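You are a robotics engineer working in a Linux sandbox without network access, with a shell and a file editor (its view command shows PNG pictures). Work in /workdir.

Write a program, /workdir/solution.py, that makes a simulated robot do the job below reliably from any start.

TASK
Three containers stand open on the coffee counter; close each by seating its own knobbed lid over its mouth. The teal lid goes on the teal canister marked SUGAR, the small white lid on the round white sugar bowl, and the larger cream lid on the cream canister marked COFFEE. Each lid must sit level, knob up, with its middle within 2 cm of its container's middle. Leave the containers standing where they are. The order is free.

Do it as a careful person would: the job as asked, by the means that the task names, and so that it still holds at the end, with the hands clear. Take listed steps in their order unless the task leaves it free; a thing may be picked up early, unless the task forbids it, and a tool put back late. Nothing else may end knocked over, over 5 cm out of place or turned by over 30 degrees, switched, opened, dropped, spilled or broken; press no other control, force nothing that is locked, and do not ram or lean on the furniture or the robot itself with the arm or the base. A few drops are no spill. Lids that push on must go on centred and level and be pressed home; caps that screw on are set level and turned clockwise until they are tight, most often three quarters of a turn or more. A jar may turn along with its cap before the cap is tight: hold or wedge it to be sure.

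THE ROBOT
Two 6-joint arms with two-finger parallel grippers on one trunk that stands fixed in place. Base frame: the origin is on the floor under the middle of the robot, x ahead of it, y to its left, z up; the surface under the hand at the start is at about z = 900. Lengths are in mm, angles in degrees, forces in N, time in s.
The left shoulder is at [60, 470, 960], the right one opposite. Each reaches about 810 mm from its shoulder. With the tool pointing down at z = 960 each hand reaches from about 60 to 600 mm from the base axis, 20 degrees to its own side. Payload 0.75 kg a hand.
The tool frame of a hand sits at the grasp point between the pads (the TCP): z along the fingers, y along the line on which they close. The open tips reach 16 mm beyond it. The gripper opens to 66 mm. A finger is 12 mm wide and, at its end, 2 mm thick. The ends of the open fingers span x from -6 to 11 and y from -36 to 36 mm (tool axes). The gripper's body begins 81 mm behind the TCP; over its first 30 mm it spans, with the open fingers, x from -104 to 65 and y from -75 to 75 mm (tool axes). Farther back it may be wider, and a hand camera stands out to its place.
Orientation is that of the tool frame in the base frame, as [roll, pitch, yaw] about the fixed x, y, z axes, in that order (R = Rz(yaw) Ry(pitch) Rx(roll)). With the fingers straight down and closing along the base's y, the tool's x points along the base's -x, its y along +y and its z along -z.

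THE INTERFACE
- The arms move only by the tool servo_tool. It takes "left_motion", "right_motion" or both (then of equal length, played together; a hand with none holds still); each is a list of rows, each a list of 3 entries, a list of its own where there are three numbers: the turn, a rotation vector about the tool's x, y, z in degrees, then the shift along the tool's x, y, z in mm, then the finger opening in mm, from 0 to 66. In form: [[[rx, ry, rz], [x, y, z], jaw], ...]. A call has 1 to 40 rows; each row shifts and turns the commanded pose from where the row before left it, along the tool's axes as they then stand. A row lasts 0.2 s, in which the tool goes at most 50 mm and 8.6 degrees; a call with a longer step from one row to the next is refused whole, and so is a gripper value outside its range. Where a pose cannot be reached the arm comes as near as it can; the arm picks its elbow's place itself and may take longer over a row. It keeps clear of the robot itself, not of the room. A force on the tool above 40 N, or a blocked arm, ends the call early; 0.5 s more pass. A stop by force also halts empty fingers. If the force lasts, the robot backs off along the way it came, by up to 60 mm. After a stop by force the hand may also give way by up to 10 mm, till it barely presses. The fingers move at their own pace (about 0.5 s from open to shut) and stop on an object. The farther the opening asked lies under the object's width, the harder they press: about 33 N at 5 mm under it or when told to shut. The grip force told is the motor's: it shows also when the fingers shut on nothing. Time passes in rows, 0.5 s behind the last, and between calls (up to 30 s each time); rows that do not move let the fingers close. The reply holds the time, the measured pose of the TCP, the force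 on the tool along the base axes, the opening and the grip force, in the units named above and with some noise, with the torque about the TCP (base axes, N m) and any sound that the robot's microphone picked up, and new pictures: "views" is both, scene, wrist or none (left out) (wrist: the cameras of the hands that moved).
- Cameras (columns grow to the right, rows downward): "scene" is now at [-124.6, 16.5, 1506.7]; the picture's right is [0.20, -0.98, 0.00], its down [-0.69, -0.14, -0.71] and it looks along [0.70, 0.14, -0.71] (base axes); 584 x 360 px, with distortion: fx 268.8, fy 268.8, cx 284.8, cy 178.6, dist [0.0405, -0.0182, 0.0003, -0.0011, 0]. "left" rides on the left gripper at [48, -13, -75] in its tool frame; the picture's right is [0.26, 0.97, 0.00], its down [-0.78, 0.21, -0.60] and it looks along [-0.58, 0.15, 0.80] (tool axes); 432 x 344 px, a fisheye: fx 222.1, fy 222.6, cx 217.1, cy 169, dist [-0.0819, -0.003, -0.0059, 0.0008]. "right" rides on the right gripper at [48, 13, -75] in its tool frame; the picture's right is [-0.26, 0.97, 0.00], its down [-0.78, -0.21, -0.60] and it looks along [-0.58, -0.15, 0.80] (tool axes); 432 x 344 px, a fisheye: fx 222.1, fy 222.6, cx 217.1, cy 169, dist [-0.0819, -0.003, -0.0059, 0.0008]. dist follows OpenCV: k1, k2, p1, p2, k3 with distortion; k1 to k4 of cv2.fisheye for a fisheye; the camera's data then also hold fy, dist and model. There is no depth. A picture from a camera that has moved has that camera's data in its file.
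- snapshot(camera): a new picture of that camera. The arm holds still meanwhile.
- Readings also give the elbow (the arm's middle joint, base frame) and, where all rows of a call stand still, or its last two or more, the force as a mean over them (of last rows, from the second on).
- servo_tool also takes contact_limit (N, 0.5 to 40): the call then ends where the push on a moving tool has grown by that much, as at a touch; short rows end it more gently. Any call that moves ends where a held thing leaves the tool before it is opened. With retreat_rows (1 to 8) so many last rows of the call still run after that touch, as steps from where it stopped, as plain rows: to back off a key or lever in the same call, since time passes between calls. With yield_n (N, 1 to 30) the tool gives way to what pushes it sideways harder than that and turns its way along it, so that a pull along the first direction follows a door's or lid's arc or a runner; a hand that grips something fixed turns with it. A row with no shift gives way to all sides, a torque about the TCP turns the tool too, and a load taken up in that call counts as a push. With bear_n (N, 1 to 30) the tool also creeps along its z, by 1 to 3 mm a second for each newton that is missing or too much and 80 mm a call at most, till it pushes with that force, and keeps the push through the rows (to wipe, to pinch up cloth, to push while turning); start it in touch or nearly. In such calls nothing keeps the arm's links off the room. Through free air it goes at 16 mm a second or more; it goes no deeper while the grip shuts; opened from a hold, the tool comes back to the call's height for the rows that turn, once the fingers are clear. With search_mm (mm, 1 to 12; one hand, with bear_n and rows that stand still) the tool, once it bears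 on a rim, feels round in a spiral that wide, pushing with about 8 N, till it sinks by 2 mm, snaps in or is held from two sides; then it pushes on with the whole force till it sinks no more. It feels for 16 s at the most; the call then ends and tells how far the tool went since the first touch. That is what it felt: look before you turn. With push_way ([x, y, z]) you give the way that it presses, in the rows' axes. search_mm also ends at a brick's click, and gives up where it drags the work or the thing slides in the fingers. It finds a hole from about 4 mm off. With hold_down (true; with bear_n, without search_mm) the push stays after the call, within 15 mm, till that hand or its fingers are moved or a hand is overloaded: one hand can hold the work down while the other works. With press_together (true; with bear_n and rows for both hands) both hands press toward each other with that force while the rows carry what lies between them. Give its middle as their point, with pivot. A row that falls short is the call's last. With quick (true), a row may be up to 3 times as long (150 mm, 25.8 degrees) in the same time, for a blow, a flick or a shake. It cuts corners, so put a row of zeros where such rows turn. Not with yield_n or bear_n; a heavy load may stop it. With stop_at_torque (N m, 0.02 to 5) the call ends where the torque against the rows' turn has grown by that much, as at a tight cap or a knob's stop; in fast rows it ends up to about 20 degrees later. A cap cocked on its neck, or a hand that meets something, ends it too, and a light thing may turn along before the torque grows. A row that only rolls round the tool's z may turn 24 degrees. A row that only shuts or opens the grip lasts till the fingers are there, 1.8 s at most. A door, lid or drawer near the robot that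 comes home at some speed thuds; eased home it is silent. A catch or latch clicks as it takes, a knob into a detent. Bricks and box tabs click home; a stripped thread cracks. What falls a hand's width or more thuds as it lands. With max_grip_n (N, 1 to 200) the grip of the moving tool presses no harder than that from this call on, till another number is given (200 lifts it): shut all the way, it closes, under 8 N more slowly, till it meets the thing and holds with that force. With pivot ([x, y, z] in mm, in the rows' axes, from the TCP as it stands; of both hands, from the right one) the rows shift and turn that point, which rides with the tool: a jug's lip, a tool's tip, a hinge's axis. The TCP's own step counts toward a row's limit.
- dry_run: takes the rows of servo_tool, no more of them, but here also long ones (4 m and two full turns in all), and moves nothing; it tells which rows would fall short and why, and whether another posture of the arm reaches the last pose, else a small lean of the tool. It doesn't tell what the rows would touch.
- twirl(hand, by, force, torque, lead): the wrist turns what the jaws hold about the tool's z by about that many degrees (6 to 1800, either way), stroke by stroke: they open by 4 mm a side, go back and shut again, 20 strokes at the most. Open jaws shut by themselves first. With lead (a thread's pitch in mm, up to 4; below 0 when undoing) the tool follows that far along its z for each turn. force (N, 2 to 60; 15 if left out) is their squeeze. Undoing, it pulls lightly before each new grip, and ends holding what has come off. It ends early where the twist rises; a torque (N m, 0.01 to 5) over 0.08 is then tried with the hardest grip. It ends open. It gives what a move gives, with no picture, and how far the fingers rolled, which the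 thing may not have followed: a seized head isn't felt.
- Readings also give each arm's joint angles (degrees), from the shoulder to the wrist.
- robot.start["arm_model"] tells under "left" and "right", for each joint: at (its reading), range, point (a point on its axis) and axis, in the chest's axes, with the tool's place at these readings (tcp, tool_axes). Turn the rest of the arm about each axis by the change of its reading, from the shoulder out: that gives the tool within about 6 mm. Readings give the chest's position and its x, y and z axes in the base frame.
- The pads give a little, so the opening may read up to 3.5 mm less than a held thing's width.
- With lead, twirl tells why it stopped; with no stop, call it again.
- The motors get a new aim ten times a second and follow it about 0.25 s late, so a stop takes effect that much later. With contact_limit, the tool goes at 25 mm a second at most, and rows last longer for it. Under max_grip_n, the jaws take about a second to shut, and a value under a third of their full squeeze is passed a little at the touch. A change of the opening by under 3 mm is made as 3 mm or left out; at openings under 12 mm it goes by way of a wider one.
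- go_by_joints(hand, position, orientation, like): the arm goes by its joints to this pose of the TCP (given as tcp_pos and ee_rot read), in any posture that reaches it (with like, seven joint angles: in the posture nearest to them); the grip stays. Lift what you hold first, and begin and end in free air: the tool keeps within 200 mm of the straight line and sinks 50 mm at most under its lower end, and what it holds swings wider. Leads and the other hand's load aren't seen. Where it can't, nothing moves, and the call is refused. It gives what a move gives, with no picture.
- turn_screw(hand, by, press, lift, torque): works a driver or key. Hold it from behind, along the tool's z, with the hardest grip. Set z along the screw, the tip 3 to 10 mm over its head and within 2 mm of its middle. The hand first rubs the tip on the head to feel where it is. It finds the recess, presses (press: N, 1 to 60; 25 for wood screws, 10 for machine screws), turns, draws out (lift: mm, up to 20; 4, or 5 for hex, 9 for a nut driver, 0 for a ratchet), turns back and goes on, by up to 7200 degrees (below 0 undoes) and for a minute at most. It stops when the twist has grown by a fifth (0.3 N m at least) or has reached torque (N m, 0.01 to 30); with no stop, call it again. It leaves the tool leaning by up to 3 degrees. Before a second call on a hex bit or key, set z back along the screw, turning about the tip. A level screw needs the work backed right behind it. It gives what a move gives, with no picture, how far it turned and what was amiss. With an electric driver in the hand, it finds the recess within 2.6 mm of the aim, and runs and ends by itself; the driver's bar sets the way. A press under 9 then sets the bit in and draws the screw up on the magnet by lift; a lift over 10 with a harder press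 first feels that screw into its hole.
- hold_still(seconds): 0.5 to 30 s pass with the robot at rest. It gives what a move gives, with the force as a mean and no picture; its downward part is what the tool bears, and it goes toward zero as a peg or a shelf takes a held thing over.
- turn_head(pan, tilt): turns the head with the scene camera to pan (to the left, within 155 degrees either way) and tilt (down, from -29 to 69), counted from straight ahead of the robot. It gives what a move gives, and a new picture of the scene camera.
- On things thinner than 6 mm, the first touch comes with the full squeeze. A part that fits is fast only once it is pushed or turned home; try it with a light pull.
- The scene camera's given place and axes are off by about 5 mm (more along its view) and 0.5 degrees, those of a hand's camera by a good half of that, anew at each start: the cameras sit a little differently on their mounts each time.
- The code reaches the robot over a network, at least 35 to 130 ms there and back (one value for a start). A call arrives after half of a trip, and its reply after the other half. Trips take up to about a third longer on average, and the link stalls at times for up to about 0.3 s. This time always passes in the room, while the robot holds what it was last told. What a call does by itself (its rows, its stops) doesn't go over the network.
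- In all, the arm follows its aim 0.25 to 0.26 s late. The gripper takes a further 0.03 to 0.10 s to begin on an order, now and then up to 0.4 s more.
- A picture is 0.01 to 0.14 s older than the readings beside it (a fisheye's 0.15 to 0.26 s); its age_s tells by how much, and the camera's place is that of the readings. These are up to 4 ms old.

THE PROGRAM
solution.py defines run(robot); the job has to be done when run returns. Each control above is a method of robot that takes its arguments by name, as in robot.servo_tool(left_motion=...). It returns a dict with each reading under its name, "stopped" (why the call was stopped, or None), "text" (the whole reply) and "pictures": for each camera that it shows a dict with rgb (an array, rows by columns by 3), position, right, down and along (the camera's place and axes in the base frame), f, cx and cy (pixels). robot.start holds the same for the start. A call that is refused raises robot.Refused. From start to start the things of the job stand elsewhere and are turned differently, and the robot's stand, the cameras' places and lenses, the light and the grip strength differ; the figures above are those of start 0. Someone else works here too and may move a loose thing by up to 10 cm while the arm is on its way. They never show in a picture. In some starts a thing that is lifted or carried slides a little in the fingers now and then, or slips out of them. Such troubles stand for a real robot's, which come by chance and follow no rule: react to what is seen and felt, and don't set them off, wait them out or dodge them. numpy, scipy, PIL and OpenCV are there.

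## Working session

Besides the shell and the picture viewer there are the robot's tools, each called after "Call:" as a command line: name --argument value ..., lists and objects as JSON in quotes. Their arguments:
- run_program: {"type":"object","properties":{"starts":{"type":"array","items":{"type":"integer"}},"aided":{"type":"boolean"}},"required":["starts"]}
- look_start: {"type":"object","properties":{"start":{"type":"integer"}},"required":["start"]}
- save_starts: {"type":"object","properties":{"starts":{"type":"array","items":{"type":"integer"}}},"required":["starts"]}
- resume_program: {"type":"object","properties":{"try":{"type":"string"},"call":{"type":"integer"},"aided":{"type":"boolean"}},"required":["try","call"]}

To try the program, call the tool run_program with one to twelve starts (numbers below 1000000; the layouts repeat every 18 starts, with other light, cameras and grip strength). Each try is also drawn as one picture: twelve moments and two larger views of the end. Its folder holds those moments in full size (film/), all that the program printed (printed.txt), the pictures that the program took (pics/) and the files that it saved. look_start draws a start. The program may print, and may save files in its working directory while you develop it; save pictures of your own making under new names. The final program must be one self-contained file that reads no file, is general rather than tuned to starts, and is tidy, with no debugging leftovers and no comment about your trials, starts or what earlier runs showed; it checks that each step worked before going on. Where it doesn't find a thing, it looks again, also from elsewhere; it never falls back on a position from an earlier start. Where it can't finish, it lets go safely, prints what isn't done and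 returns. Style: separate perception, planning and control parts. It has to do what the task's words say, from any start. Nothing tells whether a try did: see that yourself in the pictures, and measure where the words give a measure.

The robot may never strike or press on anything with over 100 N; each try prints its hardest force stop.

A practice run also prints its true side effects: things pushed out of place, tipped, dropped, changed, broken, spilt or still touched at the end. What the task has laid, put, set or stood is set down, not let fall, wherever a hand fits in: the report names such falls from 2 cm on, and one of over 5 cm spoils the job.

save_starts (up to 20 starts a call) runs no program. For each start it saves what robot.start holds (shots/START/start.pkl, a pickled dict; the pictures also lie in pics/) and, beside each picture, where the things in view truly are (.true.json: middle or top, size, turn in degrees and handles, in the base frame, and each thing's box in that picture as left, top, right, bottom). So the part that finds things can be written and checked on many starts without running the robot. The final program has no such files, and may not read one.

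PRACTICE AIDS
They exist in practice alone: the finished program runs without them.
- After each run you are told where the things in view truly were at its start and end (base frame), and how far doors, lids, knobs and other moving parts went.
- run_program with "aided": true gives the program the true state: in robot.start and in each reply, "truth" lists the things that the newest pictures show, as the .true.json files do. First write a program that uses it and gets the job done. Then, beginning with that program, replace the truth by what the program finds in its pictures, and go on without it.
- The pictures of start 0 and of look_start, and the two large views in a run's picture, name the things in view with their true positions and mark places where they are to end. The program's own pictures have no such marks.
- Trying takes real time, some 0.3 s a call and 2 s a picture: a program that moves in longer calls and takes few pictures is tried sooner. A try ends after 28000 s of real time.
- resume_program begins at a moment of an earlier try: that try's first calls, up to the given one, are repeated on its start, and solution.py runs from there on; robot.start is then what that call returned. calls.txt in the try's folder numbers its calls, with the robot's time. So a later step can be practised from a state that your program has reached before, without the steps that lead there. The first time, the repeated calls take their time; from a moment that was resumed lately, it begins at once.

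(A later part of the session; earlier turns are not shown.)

Call:
run_program --starts '[1017,1018,1019,1020,1021,1022,1023,1024,1025]'

```text
start 1017: the program ran to its end; ended at 288 s after 179 calls; force stops 0; side effects: none; picture: runs/018_start1017/film.png
truly, at the start (base frame, mm): lid middle [320.0, 200.0, 922.0], turned -90.0 degrees; canister middle [363.0, -6.0, 945.0], turned 58.0 degrees; sugar bowl lid middle [283.0, -169.0, 918.0], turned -122.0 degrees; sugar bowl middle [498.0, -55.0, 932.0], turned -171.0 degrees; lid middle [320.0, -300.0, 922.0], turned -90.0 degrees; canister middle [485.0, -198.0, 945.0], turned 156.0 degrees; milk jug middle [515.0, 237.0, 955.0], turned -118.0 degrees; bar cloth middle [568.0, -353.0, 901.0], its own corners [[489.0, -268.0, 901.0], [484.0, -427.0, 901.0], [643.0, -434.0, 903.0], [648.0, -275.0, 901.0]], 100% lying open; steam wand middle [657.0, 254.0, 1097.0], turned to -0.0 degrees (shut 0.0, open 45.0); two-cup button middle [649.0, 274.0, 1180.0], slid to -0.0 (shut 0.0, open 2.0); blue latte cup middle [526.0, 384.0, 932.0], turned 110.0 degrees; one-cup button middle [649.0, 305.0, 1180.0], slid to -0.0 (shut 0.0, open 2.0); top coffee cabinet drawer middle [455.0, 300.0, 771.0], slid to 0.0 (shut 0.0, open 475.0)
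truly, at the end (base frame, mm): lid middle [363.0, -7.0, 998.0], turned -104.0 degrees; canister middle [363.0, -7.0, 945.0], turned 58.0 degrees; sugar bowl lid middle [499.0, -53.0, 976.0], turned -131.0 degrees; sugar bowl middle [498.0, -54.0, 932.0], turned -171.0 degrees; lid middle [490.0, -199.0, 998.0], turned -90.0 degrees; canister middle [490.0, -199.0, 945.0], turned 156.0 degrees; blue latte cup middle [526.0, 384.0, 932.0], turned 110.0 degrees; grind button middle [646.0, 424.0, 1168.0], slid to -0.0 (shut 0.0, open 2.0); dose dial middle [643.0, 381.0, 1176.0], turned to 60.0 degrees (shut 0.0, open 60.0); milk jug middle [515.0, 237.0, 955.0], turned -118.0 degrees; power button middle [652.0, 424.0, 1192.0], slid to -0.0 (shut 0.0, open 2.0); bar cloth middle [568.0, -353.0, 901.0], its own corners [[489.0, -268.0, 901.0], [484.0, -427.0, 901.0], [643.0, -434.0, 903.0], [648.0, -275.0, 901.0]], 100% lying open; program button middle [649.0, 336.0, 1180.0], slid to -0.0 (shut 0.0, open 2.0); one-cup button middle [649.0, 305.0, 1180.0], slid to -0.0 (shut 0.0, open 2.0); portafilter middle [635.0, 336.0, 1104.0], turned -104.0 degrees; two-cup button middle [649.0, 274.0, 1180.0], slid to -0.0 (shut 0.0, open 2.0)
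truly, parts that move: steam wand turns from 0 (shut) to 45 (open) degrees: -0 at the start, -0 to -0 on the way, -0 at the end; two-cup button slides from 0 (shut) to 2 (open) mm: -0 at the start, -0 to -0 on the way, -0 at the end; one-cup button slides from 0 (shut) to 2 (open) mm: -0 at the start, -0 to -0 on the way, -0 at the end; top coffee cabinet drawer slides from 0 (shut) to 475 (open) mm: 0 at the start, 0 to 0 on the way, 0 at the end; grind button slides from 0 (shut) to 2 (open) mm: -0 at the start, -0 to -0 on the way, -0 at the end; dose dial turns from 0 (shut) to 60 (open) degrees: 60 at the start, 60 to 60 on the way, 60 at the end; power button slides from 0 (shut) to 2 (open) mm: -0 at the start, -0 to -0 on the way, -0 at the end; program button slides from 0 (shut) to 2 (open) mm: -0 at the start, -0 to -0 on the way, -0 at the end
SUGAR canister: stopped in row 11 (left hand): the held thing left the tool; the commanded pose is now the measured one

start 1018: the program ran to its end; ended at 239 s after 148 calls; force stops 0; side effects: none; picture: runs/018_start1018/film.png
truly, at the start (base frame, mm): lid middle [320.0, 250.0, 922.0], turned -90.0 degrees; canister middle [466.0, 129.0, 945.0], turned -27.0 degrees; sugar bowl lid middle [280.0, 79.0, 918.0], turned 26.0 degrees; sugar bowl middle [421.0, -23.0, 932.0], turned 143.0 degrees; lid middle [320.0, -250.0, 922.0], turned -90.0 degrees; canister middle [410.0, -160.0, 945.0], turned -90.0 degrees; milk jug middle [515.0, 287.0, 955.0], turned -118.0 degrees; bar cloth middle [568.0, -303.0, 901.0], its own corners [[489.0, -218.0, 901.0], [484.0, -377.0, 901.0], [643.0, -384.0, 903.0], [648.0, -225.0, 901.0]], 100% lying open; two-cup button middle [649.0, 324.0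, 1180.0], slid to -0.0 (shut 0.0, open 2.0); steam wand middle [657.0, 304.0, 1097.0], turned to -0.0 degrees (shut 0.0, open 45.0)
truly, at the end (base frame, mm): lid middle [469.0, 128.0, 998.0], turned -90.0 degrees; canister middle [469.0, 128.0, 945.0], turned -27.0 degrees; sugar bowl lid middle [422.0, -23.0, 976.0], turned 33.0 degrees; sugar bowl middle [421.0, -23.0, 932.0], turned 143.0 degrees; lid middle [412.0, -158.0, 998.0], turned -88.0 degrees; canister middle [412.0, -158.0, 945.0], turned -90.0 degrees; blue latte cup middle [526.0, 434.0, 932.0], turned 110.0 degrees; milk jug middle [515.0, 287.0, 955.0], turned -118.0 degrees; grind button middle [646.0, 474.0, 1168.0], slid to -0.0 (shut 0.0, open 2.0); dose dial middle [643.0, 431.0, 1176.0], turned to 60.0 degrees (shut 0.0, open 60.0); power button middle [652.0, 474.0, 1192.0], slid to -0.0 (shut 0.0, open 2.0); program button middle [649.0, 386.0, 1180.0], slid to -0.0 (shut 0.0, open 2.0); one-cup button middle [649.0, 355.0, 1180.0], slid to -0.0 (shut 0.0, open 2.0); two-cup button middle [649.0, 324.0, 1180.0], slid to -0.0 (shut 0.0, open 2.0); portafilter middle [635.0, 386.0, 1104.0], turned -104.0 degrees; bar cloth middle [568.0, -303.0, 901.0], its own corners [[489.0, -218.0, 901.0], [484.0, -377.0, 901.0], [643.0, -384.0, 903.0], [648.0, -225.0, 901.0]], 100% lying open
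truly, parts that move: two-cup button slides from 0 (shut) to 2 (open) mm: -0 at the start, -0 to -0 on the way, -0 at the end; steam wand turns from 0 (shut) to 45 (open) degrees: -0 at the start, -0 to -0 on the way, -0 at the end; grind button slides from 0 (shut) to 2 (open) mm: -0 at the start, -0 to -0 on the way, -0 at the end; dose dial turns from 0 (shut) to 60 (open) degrees: 60 at the start, 60 to 60 on the way, 60 at the end; power button slides from 0 (shut) to 2 (open) mm: -0 at the start, -0 to -0 on the way, -0 at the end; program button slides from 0 (shut) to 2 (open) mm: -0 at the start, -0 to -0 on the way, -0 at the end; one-cup button slides from 0 (shut) to 2 (open) mm: -0 at the start, -0 to -0 on the way, -0 at the end; steam dial turns from 0 (shut) to 60 (open) degrees: 0 at the start, 0 to 0 on the way, 0 at the end

start 1019: the program ran to its end; ended at 250 s after 154 calls; force stops 0; side effects: none; picture: runs/018_start1019/film.png
truly, at the start (base frame, mm): lid middle [320.0, 150.0, 922.0], turned -90.0 degrees; canister middle [421.0, 32.0, 945.0], turned 171.0 degrees; sugar bowl lid middle [354.0, -103.0, 918.0], turned 7.0 degrees; sugar bowl middle [483.0, -111.0, 932.0], turned -41.0 degrees; lid middle [320.0, -350.0, 922.0], turned -90.0 degrees; canister middle [461.0, -268.0, 945.0], turned 179.0 degrees; milk jug middle [515.0, 187.0, 955.0], turned -118.0 degrees; bar cloth middle [568.0, -403.0, 901.0], its own corners [[489.0, -318.0, 901.0], [484.0, -477.0, 901.0], [643.0, -484.0, 903.0], [648.0, -325.0, 901.0]], 100% lying open; steam wand middle [657.0, 204.0, 1097.0], turned to -0.0 degrees (shut 0.0, open 45.0); two-cup button middle [649.0, 224.0, 1180.0], slid to -0.0 (shut 0.0, open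 2.0); blue latte cup middle [526.0, 334.0, 932.0], turned 110.0 degrees; one-cup button middle [649.0, 255.0, 1180.0], slid to -0.0 (shut 0.0, open 2.0); top coffee cabinet drawer middle [455.0, 250.0, 771.0], slid to 0.0 (shut 0.0, open 475.0); program button middle [649.0, 286.0, 1180.0], slid to -0.0 (shut 0.0, open 2.0); portafilter middle [635.0, 286.0, 1104.0], turned -104.0 degrees
truly, at the end (base frame, mm): lid middle [420.0, 30.0, 998.0], turned -90.0 degrees; canister middle [420.0, 30.0, 945.0], turned 171.0 degrees; sugar bowl lid middle [484.0, -109.0, 976.0], turned -4.0 degrees; sugar bowl middle [484.0, -110.0, 932.0], turned -41.0 degrees; lid middle [461.0, -265.0, 998.0], turned -89.0 degrees; canister middle [461.0, -265.0, 945.0], turned 179.0 degrees; blue latte cup middle [526.0, 334.0, 932.0], turned 110.0 degrees; bar cloth middle [568.0, -403.0, 901.0], its own corners [[489.0, -318.0, 901.0], [484.0, -477.0, 901.0], [643.0, -484.0, 903.0], [648.0, -325.0, 901.0]], 100% lying open; grind button middle [646.0, 374.0, 1168.0], slid to -0.0 (shut 0.0, open 2.0); power button middle [652.0, 374.0, 1192.0], slid to -0.0 (shut 0.0, open 2.0); dose dial middle [643.0, 331.0, 1176.0], turned to 60.0 degrees (shut 0.0, open 60.0); milk jug middle [515.0, 187.0, 955.0], turned -118.0 degrees; program button middle [649.0, 286.0, 1180.0], slid to -0.0 (shut 0.0, open 2.0); tumbler middle [635.0, 560.0, 946.0], turned -90.0 degrees; one-cup button middle [649.0, 255.0, 1180.0], slid to -0.0 (shut 0.0, open 2.0); portafilter middle [635.0, 286.0, 1104.0], turned -104.0 degrees
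truly, parts that move: steam wand turns from 0 (shut) to 45 (open) degrees: -0 at the start, -0 to -0 on the way, -0 at the end; two-cup button slides from 0 (shut) to 2 (open) mm: -0 at the start, -0 to -0 on the way, -0 at the end; one-cup button slides from 0 (shut) to 2 (open) mm: -0 at the start, -0 to -0 on the way, -0 at the end; top coffee cabinet drawer slides from 0 (shut) to 475 (open) mm: 0 at the start, 0 to 0 on the way, 0 at the end; program button slides from 0 (shut) to 2 (open) mm: -0 at the start, -0 to -0 on the way, -0 at the end; grind button slides from 0 (shut) to 2 (open) mm: -0 at the start, -0 to -0 on the way, -0 at the end; power button slides from 0 (shut) to 2 (open) mm: -0 at the start, -0 to -0 on the way, -0 at the end; dose dial turns from 0 (shut) to 60 (open) degrees: 60 at the start, 60 to 60 on the way, 60 at the end

start 1020: the program ran to its end; ended at 253 s after 153 calls; force stops 0; side effects: none; picture: runs/018_start1020/film.png
truly, at the start (base frame, mm): lid middle [370.0, 150.0, 922.0], turned -90.0 degrees; canister middle [460.0, 60.0, 945.0], turned -90.0 degrees; sugar bowl lid middle [323.0, -167.0, 918.0], turned 14.0 degrees; sugar bowl middle [531.0, -88.0, 932.0], turned -114.0 degrees; lid middle [370.0, -350.0, 922.0], turned -90.0 degrees; canister middle [523.0, -252.0, 945.0], turned -8.0 degrees; blue latte cup middle [576.0, 334.0, 932.0], turned 110.0 degrees; grind button middle [696.0, 374.0, 1168.0], slid to -0.0 (shut 0.0, open 2.0); power button middle [702.0, 374.0, 1192.0], slid to -0.0 (shut 0.0, open 2.0); dose dial middle [693.0, 331.0, 1176.0], turned to 60.0 degrees (shut 0.0, open 60.0); tumbler middle [685.0, 560.0, 946.0], turned -90.0 degrees; program button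 middle [699.0, 286.0, 1180.0], slid to -0.0 (shut 0.0, open 2.0); milk jug middle [565.0, 187.0, 955.0], turned -118.0 degrees; drip tray middle [724.0, 331.0, 935.0], turned -90.0 degrees; one-cup button middle [699.0, 255.0, 1180.0], slid to -0.0 (shut 0.0, open 2.0); portafilter middle [685.0, 286.0, 1104.0], turned -104.0 degrees
truly, at the end (base frame, mm): lid middle [462.0, 59.0, 998.0], turned -90.0 degrees; canister middle [462.0, 59.0, 945.0], turned -90.0 degrees; sugar bowl lid middle [532.0, -86.0, 976.0], turned -9.0 degrees; sugar bowl middle [532.0, -87.0, 932.0], turned -114.0 degrees; lid middle [525.0, -249.0, 998.0], turned -86.0 degrees; canister middle [525.0, -249.0, 945.0], turned -8.0 degrees; blue latte cup middle [576.0, 334.0, 932.0], turned 110.0 degrees; bar cloth middle [618.0, -403.0, 901.0], its own corners [[539.0, -318.0, 901.0], [534.0, -477.0, 901.0], [693.0, -484.0, 903.0], [698.0, -325.0, 901.0]], 100% lying open; grind button middle [696.0, 374.0, 1168.0], slid to -0.0 (shut 0.0, open 2.0); power button middle [702.0, 374.0, 1192.0], slid to -0.0 (shut 0.0, open 2.0); dose dial middle [693.0, 331.0, 1176.0], turned to 60.0 degrees (shut 0.0, open 60.0); milk jug middle [565.0, 187.0, 955.0], turned -118.0 degrees; program button middle [699.0, 286.0, 1180.0], slid to -0.0 (shut 0.0, open 2.0)
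truly, parts that move: grind button slides from 0 (shut) to 2 (open) mm: -0 at the start, -0 to -0 on the way, -0 at the end; power button slides from 0 (shut) to 2 (open) mm: -0 at the start, -0 to -0 on the way, -0 at the end; dose dial turns from 0 (shut) to 60 (open) degrees: 60 at the start, 60 to 60 on the way, 60 at the end; program button slides from 0 (shut) to 2 (open) mm: -0 at the start, -0 to -0 on the way, -0 at the end; one-cup button slides from 0 (shut) to 2 (open) mm: -0 at the start, -0 to -0 on the way, -0 at the end; steam wand turns from 0 (shut) to 45 (open) degrees: -0 at the start, -0 to -0 on the way, -0 at the end; two-cup button slides from 0 (shut) to 2 (open) mm: -0 at the start, -0 to -0 on the way, -0 at the end; steam dial turns from 0 (shut) to 60 (open) degrees: 0 at the start, 0 to 0 on the way, 0 at the end

start 1021: the program ran to its end; ended at 555 s after 321 calls; force stops 0; side effects: none; picture: runs/018_start1021/film.png
truly, at the start (base frame, mm): lid middle [370.0, 150.0, 922.0], turned -90.0 degrees; canister middle [460.0, 60.0, 945.0], turned -90.0 degrees; sugar bowl lid middle [334.0, -52.0, 918.0], turned -128.0 degrees; sugar bowl middle [543.0, -92.0, 932.0], turned 37.0 degrees; lid middle [370.0, -350.0, 922.0], turned -90.0 degrees; canister middle [500.0, -231.0, 945.0], turned 64.0 degrees; milk jug middle [565.0, 187.0, 955.0], turned -118.0 degrees; bar cloth middle [618.0, -403.0, 901.0], its own corners [[539.0, -318.0, 901.0], [534.0, -477.0, 901.0], [693.0, -484.0, 903.0], [698.0, -325.0, 901.0]], 100% lying open; blue latte cup middle [576.0, 334.0, 932.0], turned 110.0 degrees; steam wand middle [707.0, 204.0, 1097.0], turned to -0.0 degrees (shut 0.0, open 45.0)
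truly, at the end (base frame, mm): lid middle [467.0, 61.0, 997.0], turned -88.0 degrees; canister middle [467.0, 61.0, 945.0], turned -91.0 degrees; sugar bowl lid middle [544.0, -90.0, 976.0], turned -132.0 degrees; sugar bowl middle [544.0, -91.0, 932.0], turned 38.0 degrees; lid middle [503.0, -233.0, 997.0], turned -83.0 degrees; canister middle [503.0, -233.0, 945.0], turned 64.0 degrees; blue latte cup middle [576.0, 334.0, 932.0], turned 110.0 degrees; bar cloth middle [618.0, -403.0, 901.0], its own corners [[539.0, -318.0, 901.0], [534.0, -477.0, 901.0], [693.0, -484.0, 903.0], [698.0, -325.0, 901.0]], 100% lying open; grind button middle [696.0, 374.0, 1168.0], slid to -0.0 (shut 0.0, open 2.0); power button middle [702.0, 374.0, 1192.0], slid to -0.0 (shut 0.0, open 2.0); dose dial middle [693.0, 331.0, 1176.0], turned to 60.0 degrees (shut 0.0, open 60.0); milk jug middle [565.0, 187.0, 955.0], turned -118.0 degrees; tumbler middle [685.0, 560.0, 946.0], turned -90.0 degrees
truly, parts that move: steam wand turns from 0 (shut) to 45 (open) degrees: -0 at the start, -0 to -0 on the way, -0 at the end; grind button slides from 0 (shut) to 2 (open) mm: -0 at the start, -0 to -0 on the way, -0 at the end; power button slides from 0 (shut) to 2 (open) mm: -0 at the start, -0 to -0 on the way, -0 at the end; dose dial turns from 0 (shut) to 60 (open) degrees: 60 at the start, 60 to 60 on the way, 60 at the end; steam dial turns from 0 (shut) to 60 (open) degrees: 0 at the start, 0 to 0 on the way, 0 at the end; two-cup button slides from 0 (shut) to 2 (open) mm: -0 at the start, -0 to -0 on the way, -0 at the end; one-cup button slides from 0 (shut) to 2 (open) mm: -0 at the start, -0 to -0 on the way, -0 at the end; top coffee cabinet drawer slides from 0 (shut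) to 475 (open) mm: 0 at the start, 0 to 0 on the way, 0 at the end
sugar bowl: the white lid is not where it was
sugar bowl: stopped in row 7 (right hand): the held thing left the tool; the commanded pose is now the measured one
SUGAR canister: the teal lid has not snapped home
SUGAR canister: the teal lid has not snapped home
SUGAR canister: the teal lid has not snapped home
SUGAR canister: the teal lid has not snapped home

start 1022: the program ran to its end; ended at 272 s after 170 calls; force stops 0; side effects: none; picture: runs/018_start1022/film.png
truly, at the start (base frame, mm): lid middle [370.0, 200.0, 922.0], turned -90.0 degrees; canister middle [401.0, 51.0, 945.0], turned -173.0 degrees; sugar bowl lid middle [327.0, -67.0, 918.0], turned -155.0 degrees; sugar bowl middle [555.0, -27.0, 932.0], turned -142.0 degrees; lid middle [370.0, -300.0, 922.0], turned -90.0 degrees; canister middle [509.0, -201.0, 945.0], turned -149.0 degrees; milk jug middle [565.0, 236.0, 955.0], turned -118.0 degrees; bar cloth middle [618.0, -353.0, 901.0], its own corners [[539.0, -268.0, 901.0], [534.0, -427.0, 901.0], [693.0, -434.0, 903.0], [698.0, -275.0, 901.0]], 100% lying open
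truly, at the end (base frame, mm): lid middle [405.0, 52.0, 998.0], turned -101.0 degrees; canister middle [405.0, 52.0, 945.0], turned -172.0 degrees; sugar bowl lid middle [557.0, -25.0, 976.0], turned -160.0 degrees; sugar bowl middle [557.0, -26.0, 932.0], turned -141.0 degrees; lid middle [508.0, -199.0, 998.0], turned -89.0 degrees; canister middle [508.0, -199.0, 945.0], turned -149.0 degrees; blue latte cup middle [576.0, 384.0, 932.0], turned 110.0 degrees; milk jug middle [565.0, 236.0, 955.0], turned -118.0 degrees; grind button middle [696.0, 424.0, 1168.0], slid to -0.0 (shut 0.0, open 2.0); dose dial middle [693.0, 381.0, 1176.0], turned to 60.0 degrees (shut 0.0, open 60.0); bar cloth middle [618.0, -353.0, 901.0], its own corners [[539.0, -268.0, 901.0], [534.0, -427.0, 901.0], [693.0, -434.0, 903.0], [698.0, -275.0, 901.0]], 100% lying open; power button middle [702.0, 424.0, 1192.0], slid to -0.0 (shut 0.0, open 2.0); program button middle [699.0, 336.0, 1180.0], slid to -0.0 (shut 0.0, open 2.0); one-cup button middle [699.0, 305.0, 1180.0], slid to -0.0 (shut 0.0, open 2.0); top coffee cabinet drawer middle [505.0, 300.0, 771.0], slid to 0.0 (shut 0.0, open 475.0)
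truly, parts that move: grind button slides from 0 (shut) to 2 (open) mm: -0 at the start, -0 to -0 on the way, -0 at the end; dose dial turns from 0 (shut) to 60 (open) degrees: 60 at the start, 60 to 60 on the way, 60 at the end; power button slides from 0 (shut) to 2 (open) mm: -0 at the start, -0 to -0 on the way, -0 at the end; program button slides from 0 (shut) to 2 (open) mm: -0 at the start, -0 to -0 on the way, -0 at the end; one-cup button slides from 0 (shut) to 2 (open) mm: -0 at the start, -0 to -0 on the way, -0 at the end; steam wand turns from 0 (shut) to 45 (open) degrees: -0 at the start, -0 to -0 on the way, -0 at the end; two-cup button slides from 0 (shut) to 2 (open) mm: -0 at the start, -0 to -0 on the way, -0 at the end; steam dial turns from 0 (shut) to 60 (open) degrees: 0 at the start, 0 to 0 on the way, 0 at the end

start 1023: the program ran to its end; ended at 279 s after 169 calls; force stops 0; side effects: none; picture: runs/018_start1023/film.png
truly, at the start (base frame, mm): lid middle [320.0, 200.0, 922.0], turned -90.0 degrees; canister middle [442.0, 73.0, 945.0], turned -17.0 degrees; sugar bowl lid middle [280.0, -29.0, 918.0], turned -52.0 degrees; sugar bowl middle [470.0, -71.0, 932.0], turned -51.0 degrees; lid middle [320.0, -300.0, 922.0], turned -90.0 degrees; canister middle [410.0, -210.0, 945.0], turned -90.0 degrees; milk jug middle [515.0, 236.0, 955.0], turned -118.0 degrees; steam wand middle [657.0, 253.0, 1097.0], turned to -0.0 degrees (shut 0.0, open 45.0); two-cup button middle [649.0, 274.0, 1180.0], slid to -0.0 (shut 0.0, open 2.0); blue latte cup middle [526.0, 384.0, 932.0], turned 110.0 degrees; one-cup button middle [649.0, 305.0, 1180.0], slid to -0.0 (shut 0.0, open 2.0); bar cloth middle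 [568.0, -353.0, 901.0], its own corners [[489.0, -268.0, 901.0], [484.0, -427.0, 901.0], [643.0, -434.0, 903.0], [648.0, -275.0, 901.0]], 100% lying open
truly, at the end (base frame, mm): lid middle [442.0, 71.0, 997.0], turned -91.0 degrees; canister middle [442.0, 70.0, 945.0], turned -17.0 degrees; sugar bowl lid middle [471.0, -69.0, 976.0], turned -10.0 degrees; sugar bowl middle [471.0, -70.0, 932.0], turned -51.0 degrees; lid middle [412.0, -209.0, 998.0], turned -87.0 degrees; canister middle [412.0, -209.0, 945.0], turned -90.0 degrees; blue latte cup middle [526.0, 384.0, 932.0], turned 110.0 degrees; grind button middle [646.0, 424.0, 1168.0], slid to -0.0 (shut 0.0, open 2.0); dose dial middle [643.0, 381.0, 1176.0], turned to 60.0 degrees (shut 0.0, open 60.0); milk jug middle [515.0, 236.0, 955.0], turned -118.0 degrees; power button middle [652.0, 424.0, 1192.0], slid to -0.0 (shut 0.0, open 2.0); bar cloth middle [568.0, -353.0, 901.0], its own corners [[489.0, -268.0, 901.0], [484.0, -427.0, 901.0], [643.0, -434.0, 903.0], [648.0, -275.0, 901.0]], 100% lying open; program button middle [649.0, 336.0, 1180.0], slid to -0.0 (shut 0.0, open 2.0); one-cup button middle [649.0, 305.0, 1180.0], slid to -0.0 (shut 0.0, open 2.0); portafilter middle [635.0, 336.0, 1104.0], turned -104.0 degrees; two-cup button middle [649.0, 274.0, 1180.0], slid to -0.0 (shut 0.0, open 2.0)
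truly, parts that move: steam wand turns from 0 (shut) to 45 (open) degrees: -0 at the start, -0 to -0 on the way, -0 at the end; two-cup button slides from 0 (shut) to 2 (open) mm: -0 at the start, -0 to -0 on the way, -0 at the end; one-cup button slides from 0 (shut) to 2 (open) mm: -0 at the start, -0 to -0 on the way, -0 at the end; grind button slides from 0 (shut) to 2 (open) mm: -0 at the start, -0 to -0 on the way, -0 at the end; dose dial turns from 0 (shut) to 60 (open) degrees: 60 at the start, 60 to 60 on the way, 60 at the end; power button slides from 0 (shut) to 2 (open) mm: -0 at the start, -0 to -0 on the way, -0 at the end; program button slides from 0 (shut) to 2 (open) mm: -0 at the start, -0 to -0 on the way, -0 at the end; steam dial turns from 0 (shut) to 60 (open) degrees: 0 at the start, 0 to 0 on the way, 0 at the end
sugar bowl: the white lid is not where it was

start 1024: the program ran to its end; ended at 295 s after 182 calls; force stops 0; side effects: none; picture: runs/018_start1024/film.png
truly, at the start (base frame, mm): lid middle [370.0, 350.0, 922.0], turned -90.0 degrees; canister middle [383.0, 186.0, 945.0], turned 165.0 degrees; sugar bowl lid middle [327.0, 42.0, 918.0], turned 68.0 degrees; sugar bowl middle [554.0, 52.0, 932.0], turned 90.0 degrees; lid middle [370.0, -150.0, 922.0], turned -90.0 degrees; canister middle [489.0, -62.0, 945.0], turned -81.0 degrees; milk jug middle [565.0, 387.0, 955.0], turned -118.0 degrees; bar cloth middle [618.0, -203.0, 901.0], its own corners [[539.0, -118.0, 901.0], [534.0, -277.0, 901.0], [693.0, -284.0, 903.0], [698.0, -125.0, 901.0]], 100% lying open
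truly, at the end (base frame, mm): lid middle [386.0, 185.0, 998.0], turned -112.0 degrees; canister middle [386.0, 185.0, 945.0], turned 165.0 degrees; sugar bowl lid middle [555.0, 52.0, 976.0], turned 41.0 degrees; sugar bowl middle [556.0, 51.0, 932.0], turned 88.0 degrees; lid middle [493.0, -60.0, 997.0], turned -89.0 degrees; canister middle [494.0, -61.0, 945.0], turned -81.0 degrees; milk jug middle [565.0, 387.0, 955.0], turned -118.0 degrees; blue latte cup middle [576.0, 534.0, 932.0], turned 110.0 degrees; dose dial middle [693.0, 531.0, 1176.0], turned to 60.0 degrees (shut 0.0, open 60.0); one-cup button middle [699.0, 455.0, 1180.0], slid to -0.0 (shut 0.0, open 2.0); program button middle [699.0, 486.0, 1180.0], slid to -0.0 (shut 0.0, open 2.0); two-cup button middle [699.0, 424.0, 1180.0], slid to -0.0 (shut 0.0, open 2.0); top coffee cabinet drawer middle [505.0, 450.0, 771.0], slid to 0.0 (shut 0.0, open 475.0); grind button middle [696.0, 574.0, 1168.0], slid to -0.0 (shut 0.0, open 2.0); steam wand middle [707.0, 404.0, 1097.0], turned to -0.0 degrees (shut 0.0, open 45.0); power button middle [702.0, 574.0, 1192.0], slid to -0.0 (shut 0.0, open 2.0)
truly, parts that move: dose dial turns from 0 (shut) to 60 (open) degrees: 60 at the start, 60 to 60 on the way, 60 at the end; program button slides from 0 (shut) to 2 (open) mm: -0 at the start, -0 to -0 on the way, -0 at the end; one-cup button slides from 0 (shut) to 2 (open) mm: -0 at the start, -0 to -0 on the way, -0 at the end; two-cup button slides from 0 (shut) to 2 (open) mm: -0 at the start, -0 to -0 on the way, -0 at the end; top coffee cabinet drawer slides from 0 (shut) to 475 (open) mm: 0 at the start, 0 to 0 on the way, 0 at the end; grind button slides from 0 (shut) to 2 (open) mm: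 -0 at the start, -0 to -0 on the way, -0 at the end; steam wand turns from 0 (shut) to 45 (open) degrees: -0 at the start, -0 to -0 on the way, -0 at the end; power button slides from 0 (shut) to 2 (open) mm: -0 at the start, -0 to -0 on the way, -0 at the end
COFFEE canister: stopped in row 11 (right hand): the held thing left the tool; the commanded pose is now the measured one

start 1025: the program ran to its end; ended at 240 s after 144 calls; force stops 0; side effects: none; picture: runs/018_start1025/film.png
truly, at the start (base frame, mm): lid middle [320.0, 200.0, 922.0], turned -90.0 degrees; canister middle [440.0, 69.0, 945.0], turned 169.0 degrees; sugar bowl lid middle [259.0, -50.0, 918.0], turned 149.0 degrees; sugar bowl middle [558.0, -29.0, 932.0], turned 94.0 degrees; lid middle [320.0, -300.0, 922.0], turned -90.0 degrees; canister middle [407.0, -119.0, 945.0], turned 118.0 degrees; milk jug middle [515.0, 236.0, 955.0], turned -118.0 degrees; steam wand middle [657.0, 253.0, 1097.0], turned to -0.0 degrees (shut 0.0, open 45.0); blue latte cup middle [526.0, 384.0, 932.0], turned 110.0 degrees; two-cup button middle [649.0, 274.0, 1180.0], slid to -0.0 (shut 0.0, open 2.0); one-cup button middle [649.0, 305.0, 1180.0], slid to -0.0 (shut 0.0, open 2.0); top coffee cabinet drawer middle [455.0, 300.0, 771.0], slid to 0.0 (shut 0.0, open 475.0); bar cloth middle [568.0, -353.0, 901.0], its own corners [[489.0, -268.0, 901.0], [484.0, -427.0, 901.0], [643.0, -434.0, 903.0], [648.0, -275.0, 901.0]], 100% lying open; program button middle [649.0, 336.0, 1180.0], slid to -0.0 (shut 0.0, open 2.0)
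truly, at the end (base frame, mm): lid middle [439.0, 70.0, 998.0], turned -91.0 degrees; canister middle [439.0, 70.0, 945.0], turned 169.0 degrees; sugar bowl lid middle [559.0, -28.0, 976.0], turned 126.0 degrees; sugar bowl middle [559.0, -28.0, 932.0], turned 95.0 degrees; lid middle [410.0, -120.0, 998.0], turned -77.0 degrees; canister middle [410.0, -120.0, 945.0], turned 118.0 degrees; blue latte cup middle [526.0, 384.0, 932.0], turned 110.0 degrees; grind button middle [646.0, 424.0, 1168.0], slid to -0.0 (shut 0.0, open 2.0); dose dial middle [643.0, 381.0, 1176.0], turned to 60.0 degrees (shut 0.0, open 60.0); milk jug middle [515.0, 236.0, 955.0], turned -118.0 degrees; power button middle [652.0, 424.0, 1192.0], slid to -0.0 (shut 0.0, open 2.0); bar cloth middle [568.0, -353.0, 901.0], its own corners [[489.0, -268.0, 901.0], [484.0, -427.0, 901.0], [643.0, -434.0, 903.0], [648.0, -275.0, 901.0]], 100% lying open; program button middle [649.0, 336.0, 1180.0], slid to -0.0 (shut 0.0, open 2.0); one-cup button middle [649.0, 305.0, 1180.0], slid to -0.0 (shut 0.0, open 2.0); portafilter middle [635.0, 336.0, 1104.0], turned -104.0 degrees; two-cup button middle [649.0, 274.0, 1180.0], slid to -0.0 (shut 0.0, open 2.0)
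truly, parts that move: steam wand turns from 0 (shut) to 45 (open) degrees: -0 at the start, -0 to -0 on the way, -0 at the end; two-cup button slides from 0 (shut) to 2 (open) mm: -0 at the start, -0 to -0 on the way, -0 at the end; one-cup button slides from 0 (shut) to 2 (open) mm: -0 at the start, -0 to -0 on the way, -0 at the end; top coffee cabinet drawer slides from 0 (shut) to 475 (open) mm: 0 at the start, 0 to 0 on the way, 0 at the end; program button slides from 0 (shut) to 2 (open) mm: -0 at the start, -0 to -0 on the way, -0 at the end; grind button slides from 0 (shut) to 2 (open) mm: -0 at the start, -0 to -0 on the way, -0 at the end; dose dial turns from 0 (shut) to 60 (open) degrees: 60 at the start, 60 to 60 on the way, 60 at the end; power button slides from 0 (shut) to 2 (open) mm: -0 at the start, -0 to -0 on the way, -0 at the end
```

```bash
cd /workdir && cat runs/018_start1021/printed.txt; ls runs/018_start1021; wc -l runs/018_start1021/calls.txt; cut -c1-200 runs/018_start1021/calls.txt | sed -n 1,20p
```

```text
sugar bowl: the white lid is not where it was
sugar bowl: stopped in row 7 (right hand): the held thing left the tool; the commanded pose is now the measured one
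SUGAR canister: the teal lid has not snapped home
SUGAR canister: the teal lid has not snapped home
SUGAR canister: the teal lid has not snapped home
SUGAR canister: the teal lid has not snapped home
calls.txt
film
film.png
pics
printed.txt
solution.py
321 runs/018_start1021/calls.txt
1 5.5 s servo_tool
2 6.3 s go_by_joints
3 10.6 s servo_tool
4 11.4 s go_by_joints
5 12.8 s turn_head
6 19.7 s servo_tool
7 19.8 s snapshot
8 23.1 s servo_tool
9 23.2 s snapshot
10 26.6 s servo_tool
11 28.2 s servo_tool
12 28.3 s snapshot
13 33.3 s servo_tool
14 33.4 s snapshot
15 36.2 s servo_tool
16 36.3 s snapshot
17 42.8 s servo_tool
18 44.0 s turn_head
19 50.8 s servo_tool
20 50.9 s snapshot
```

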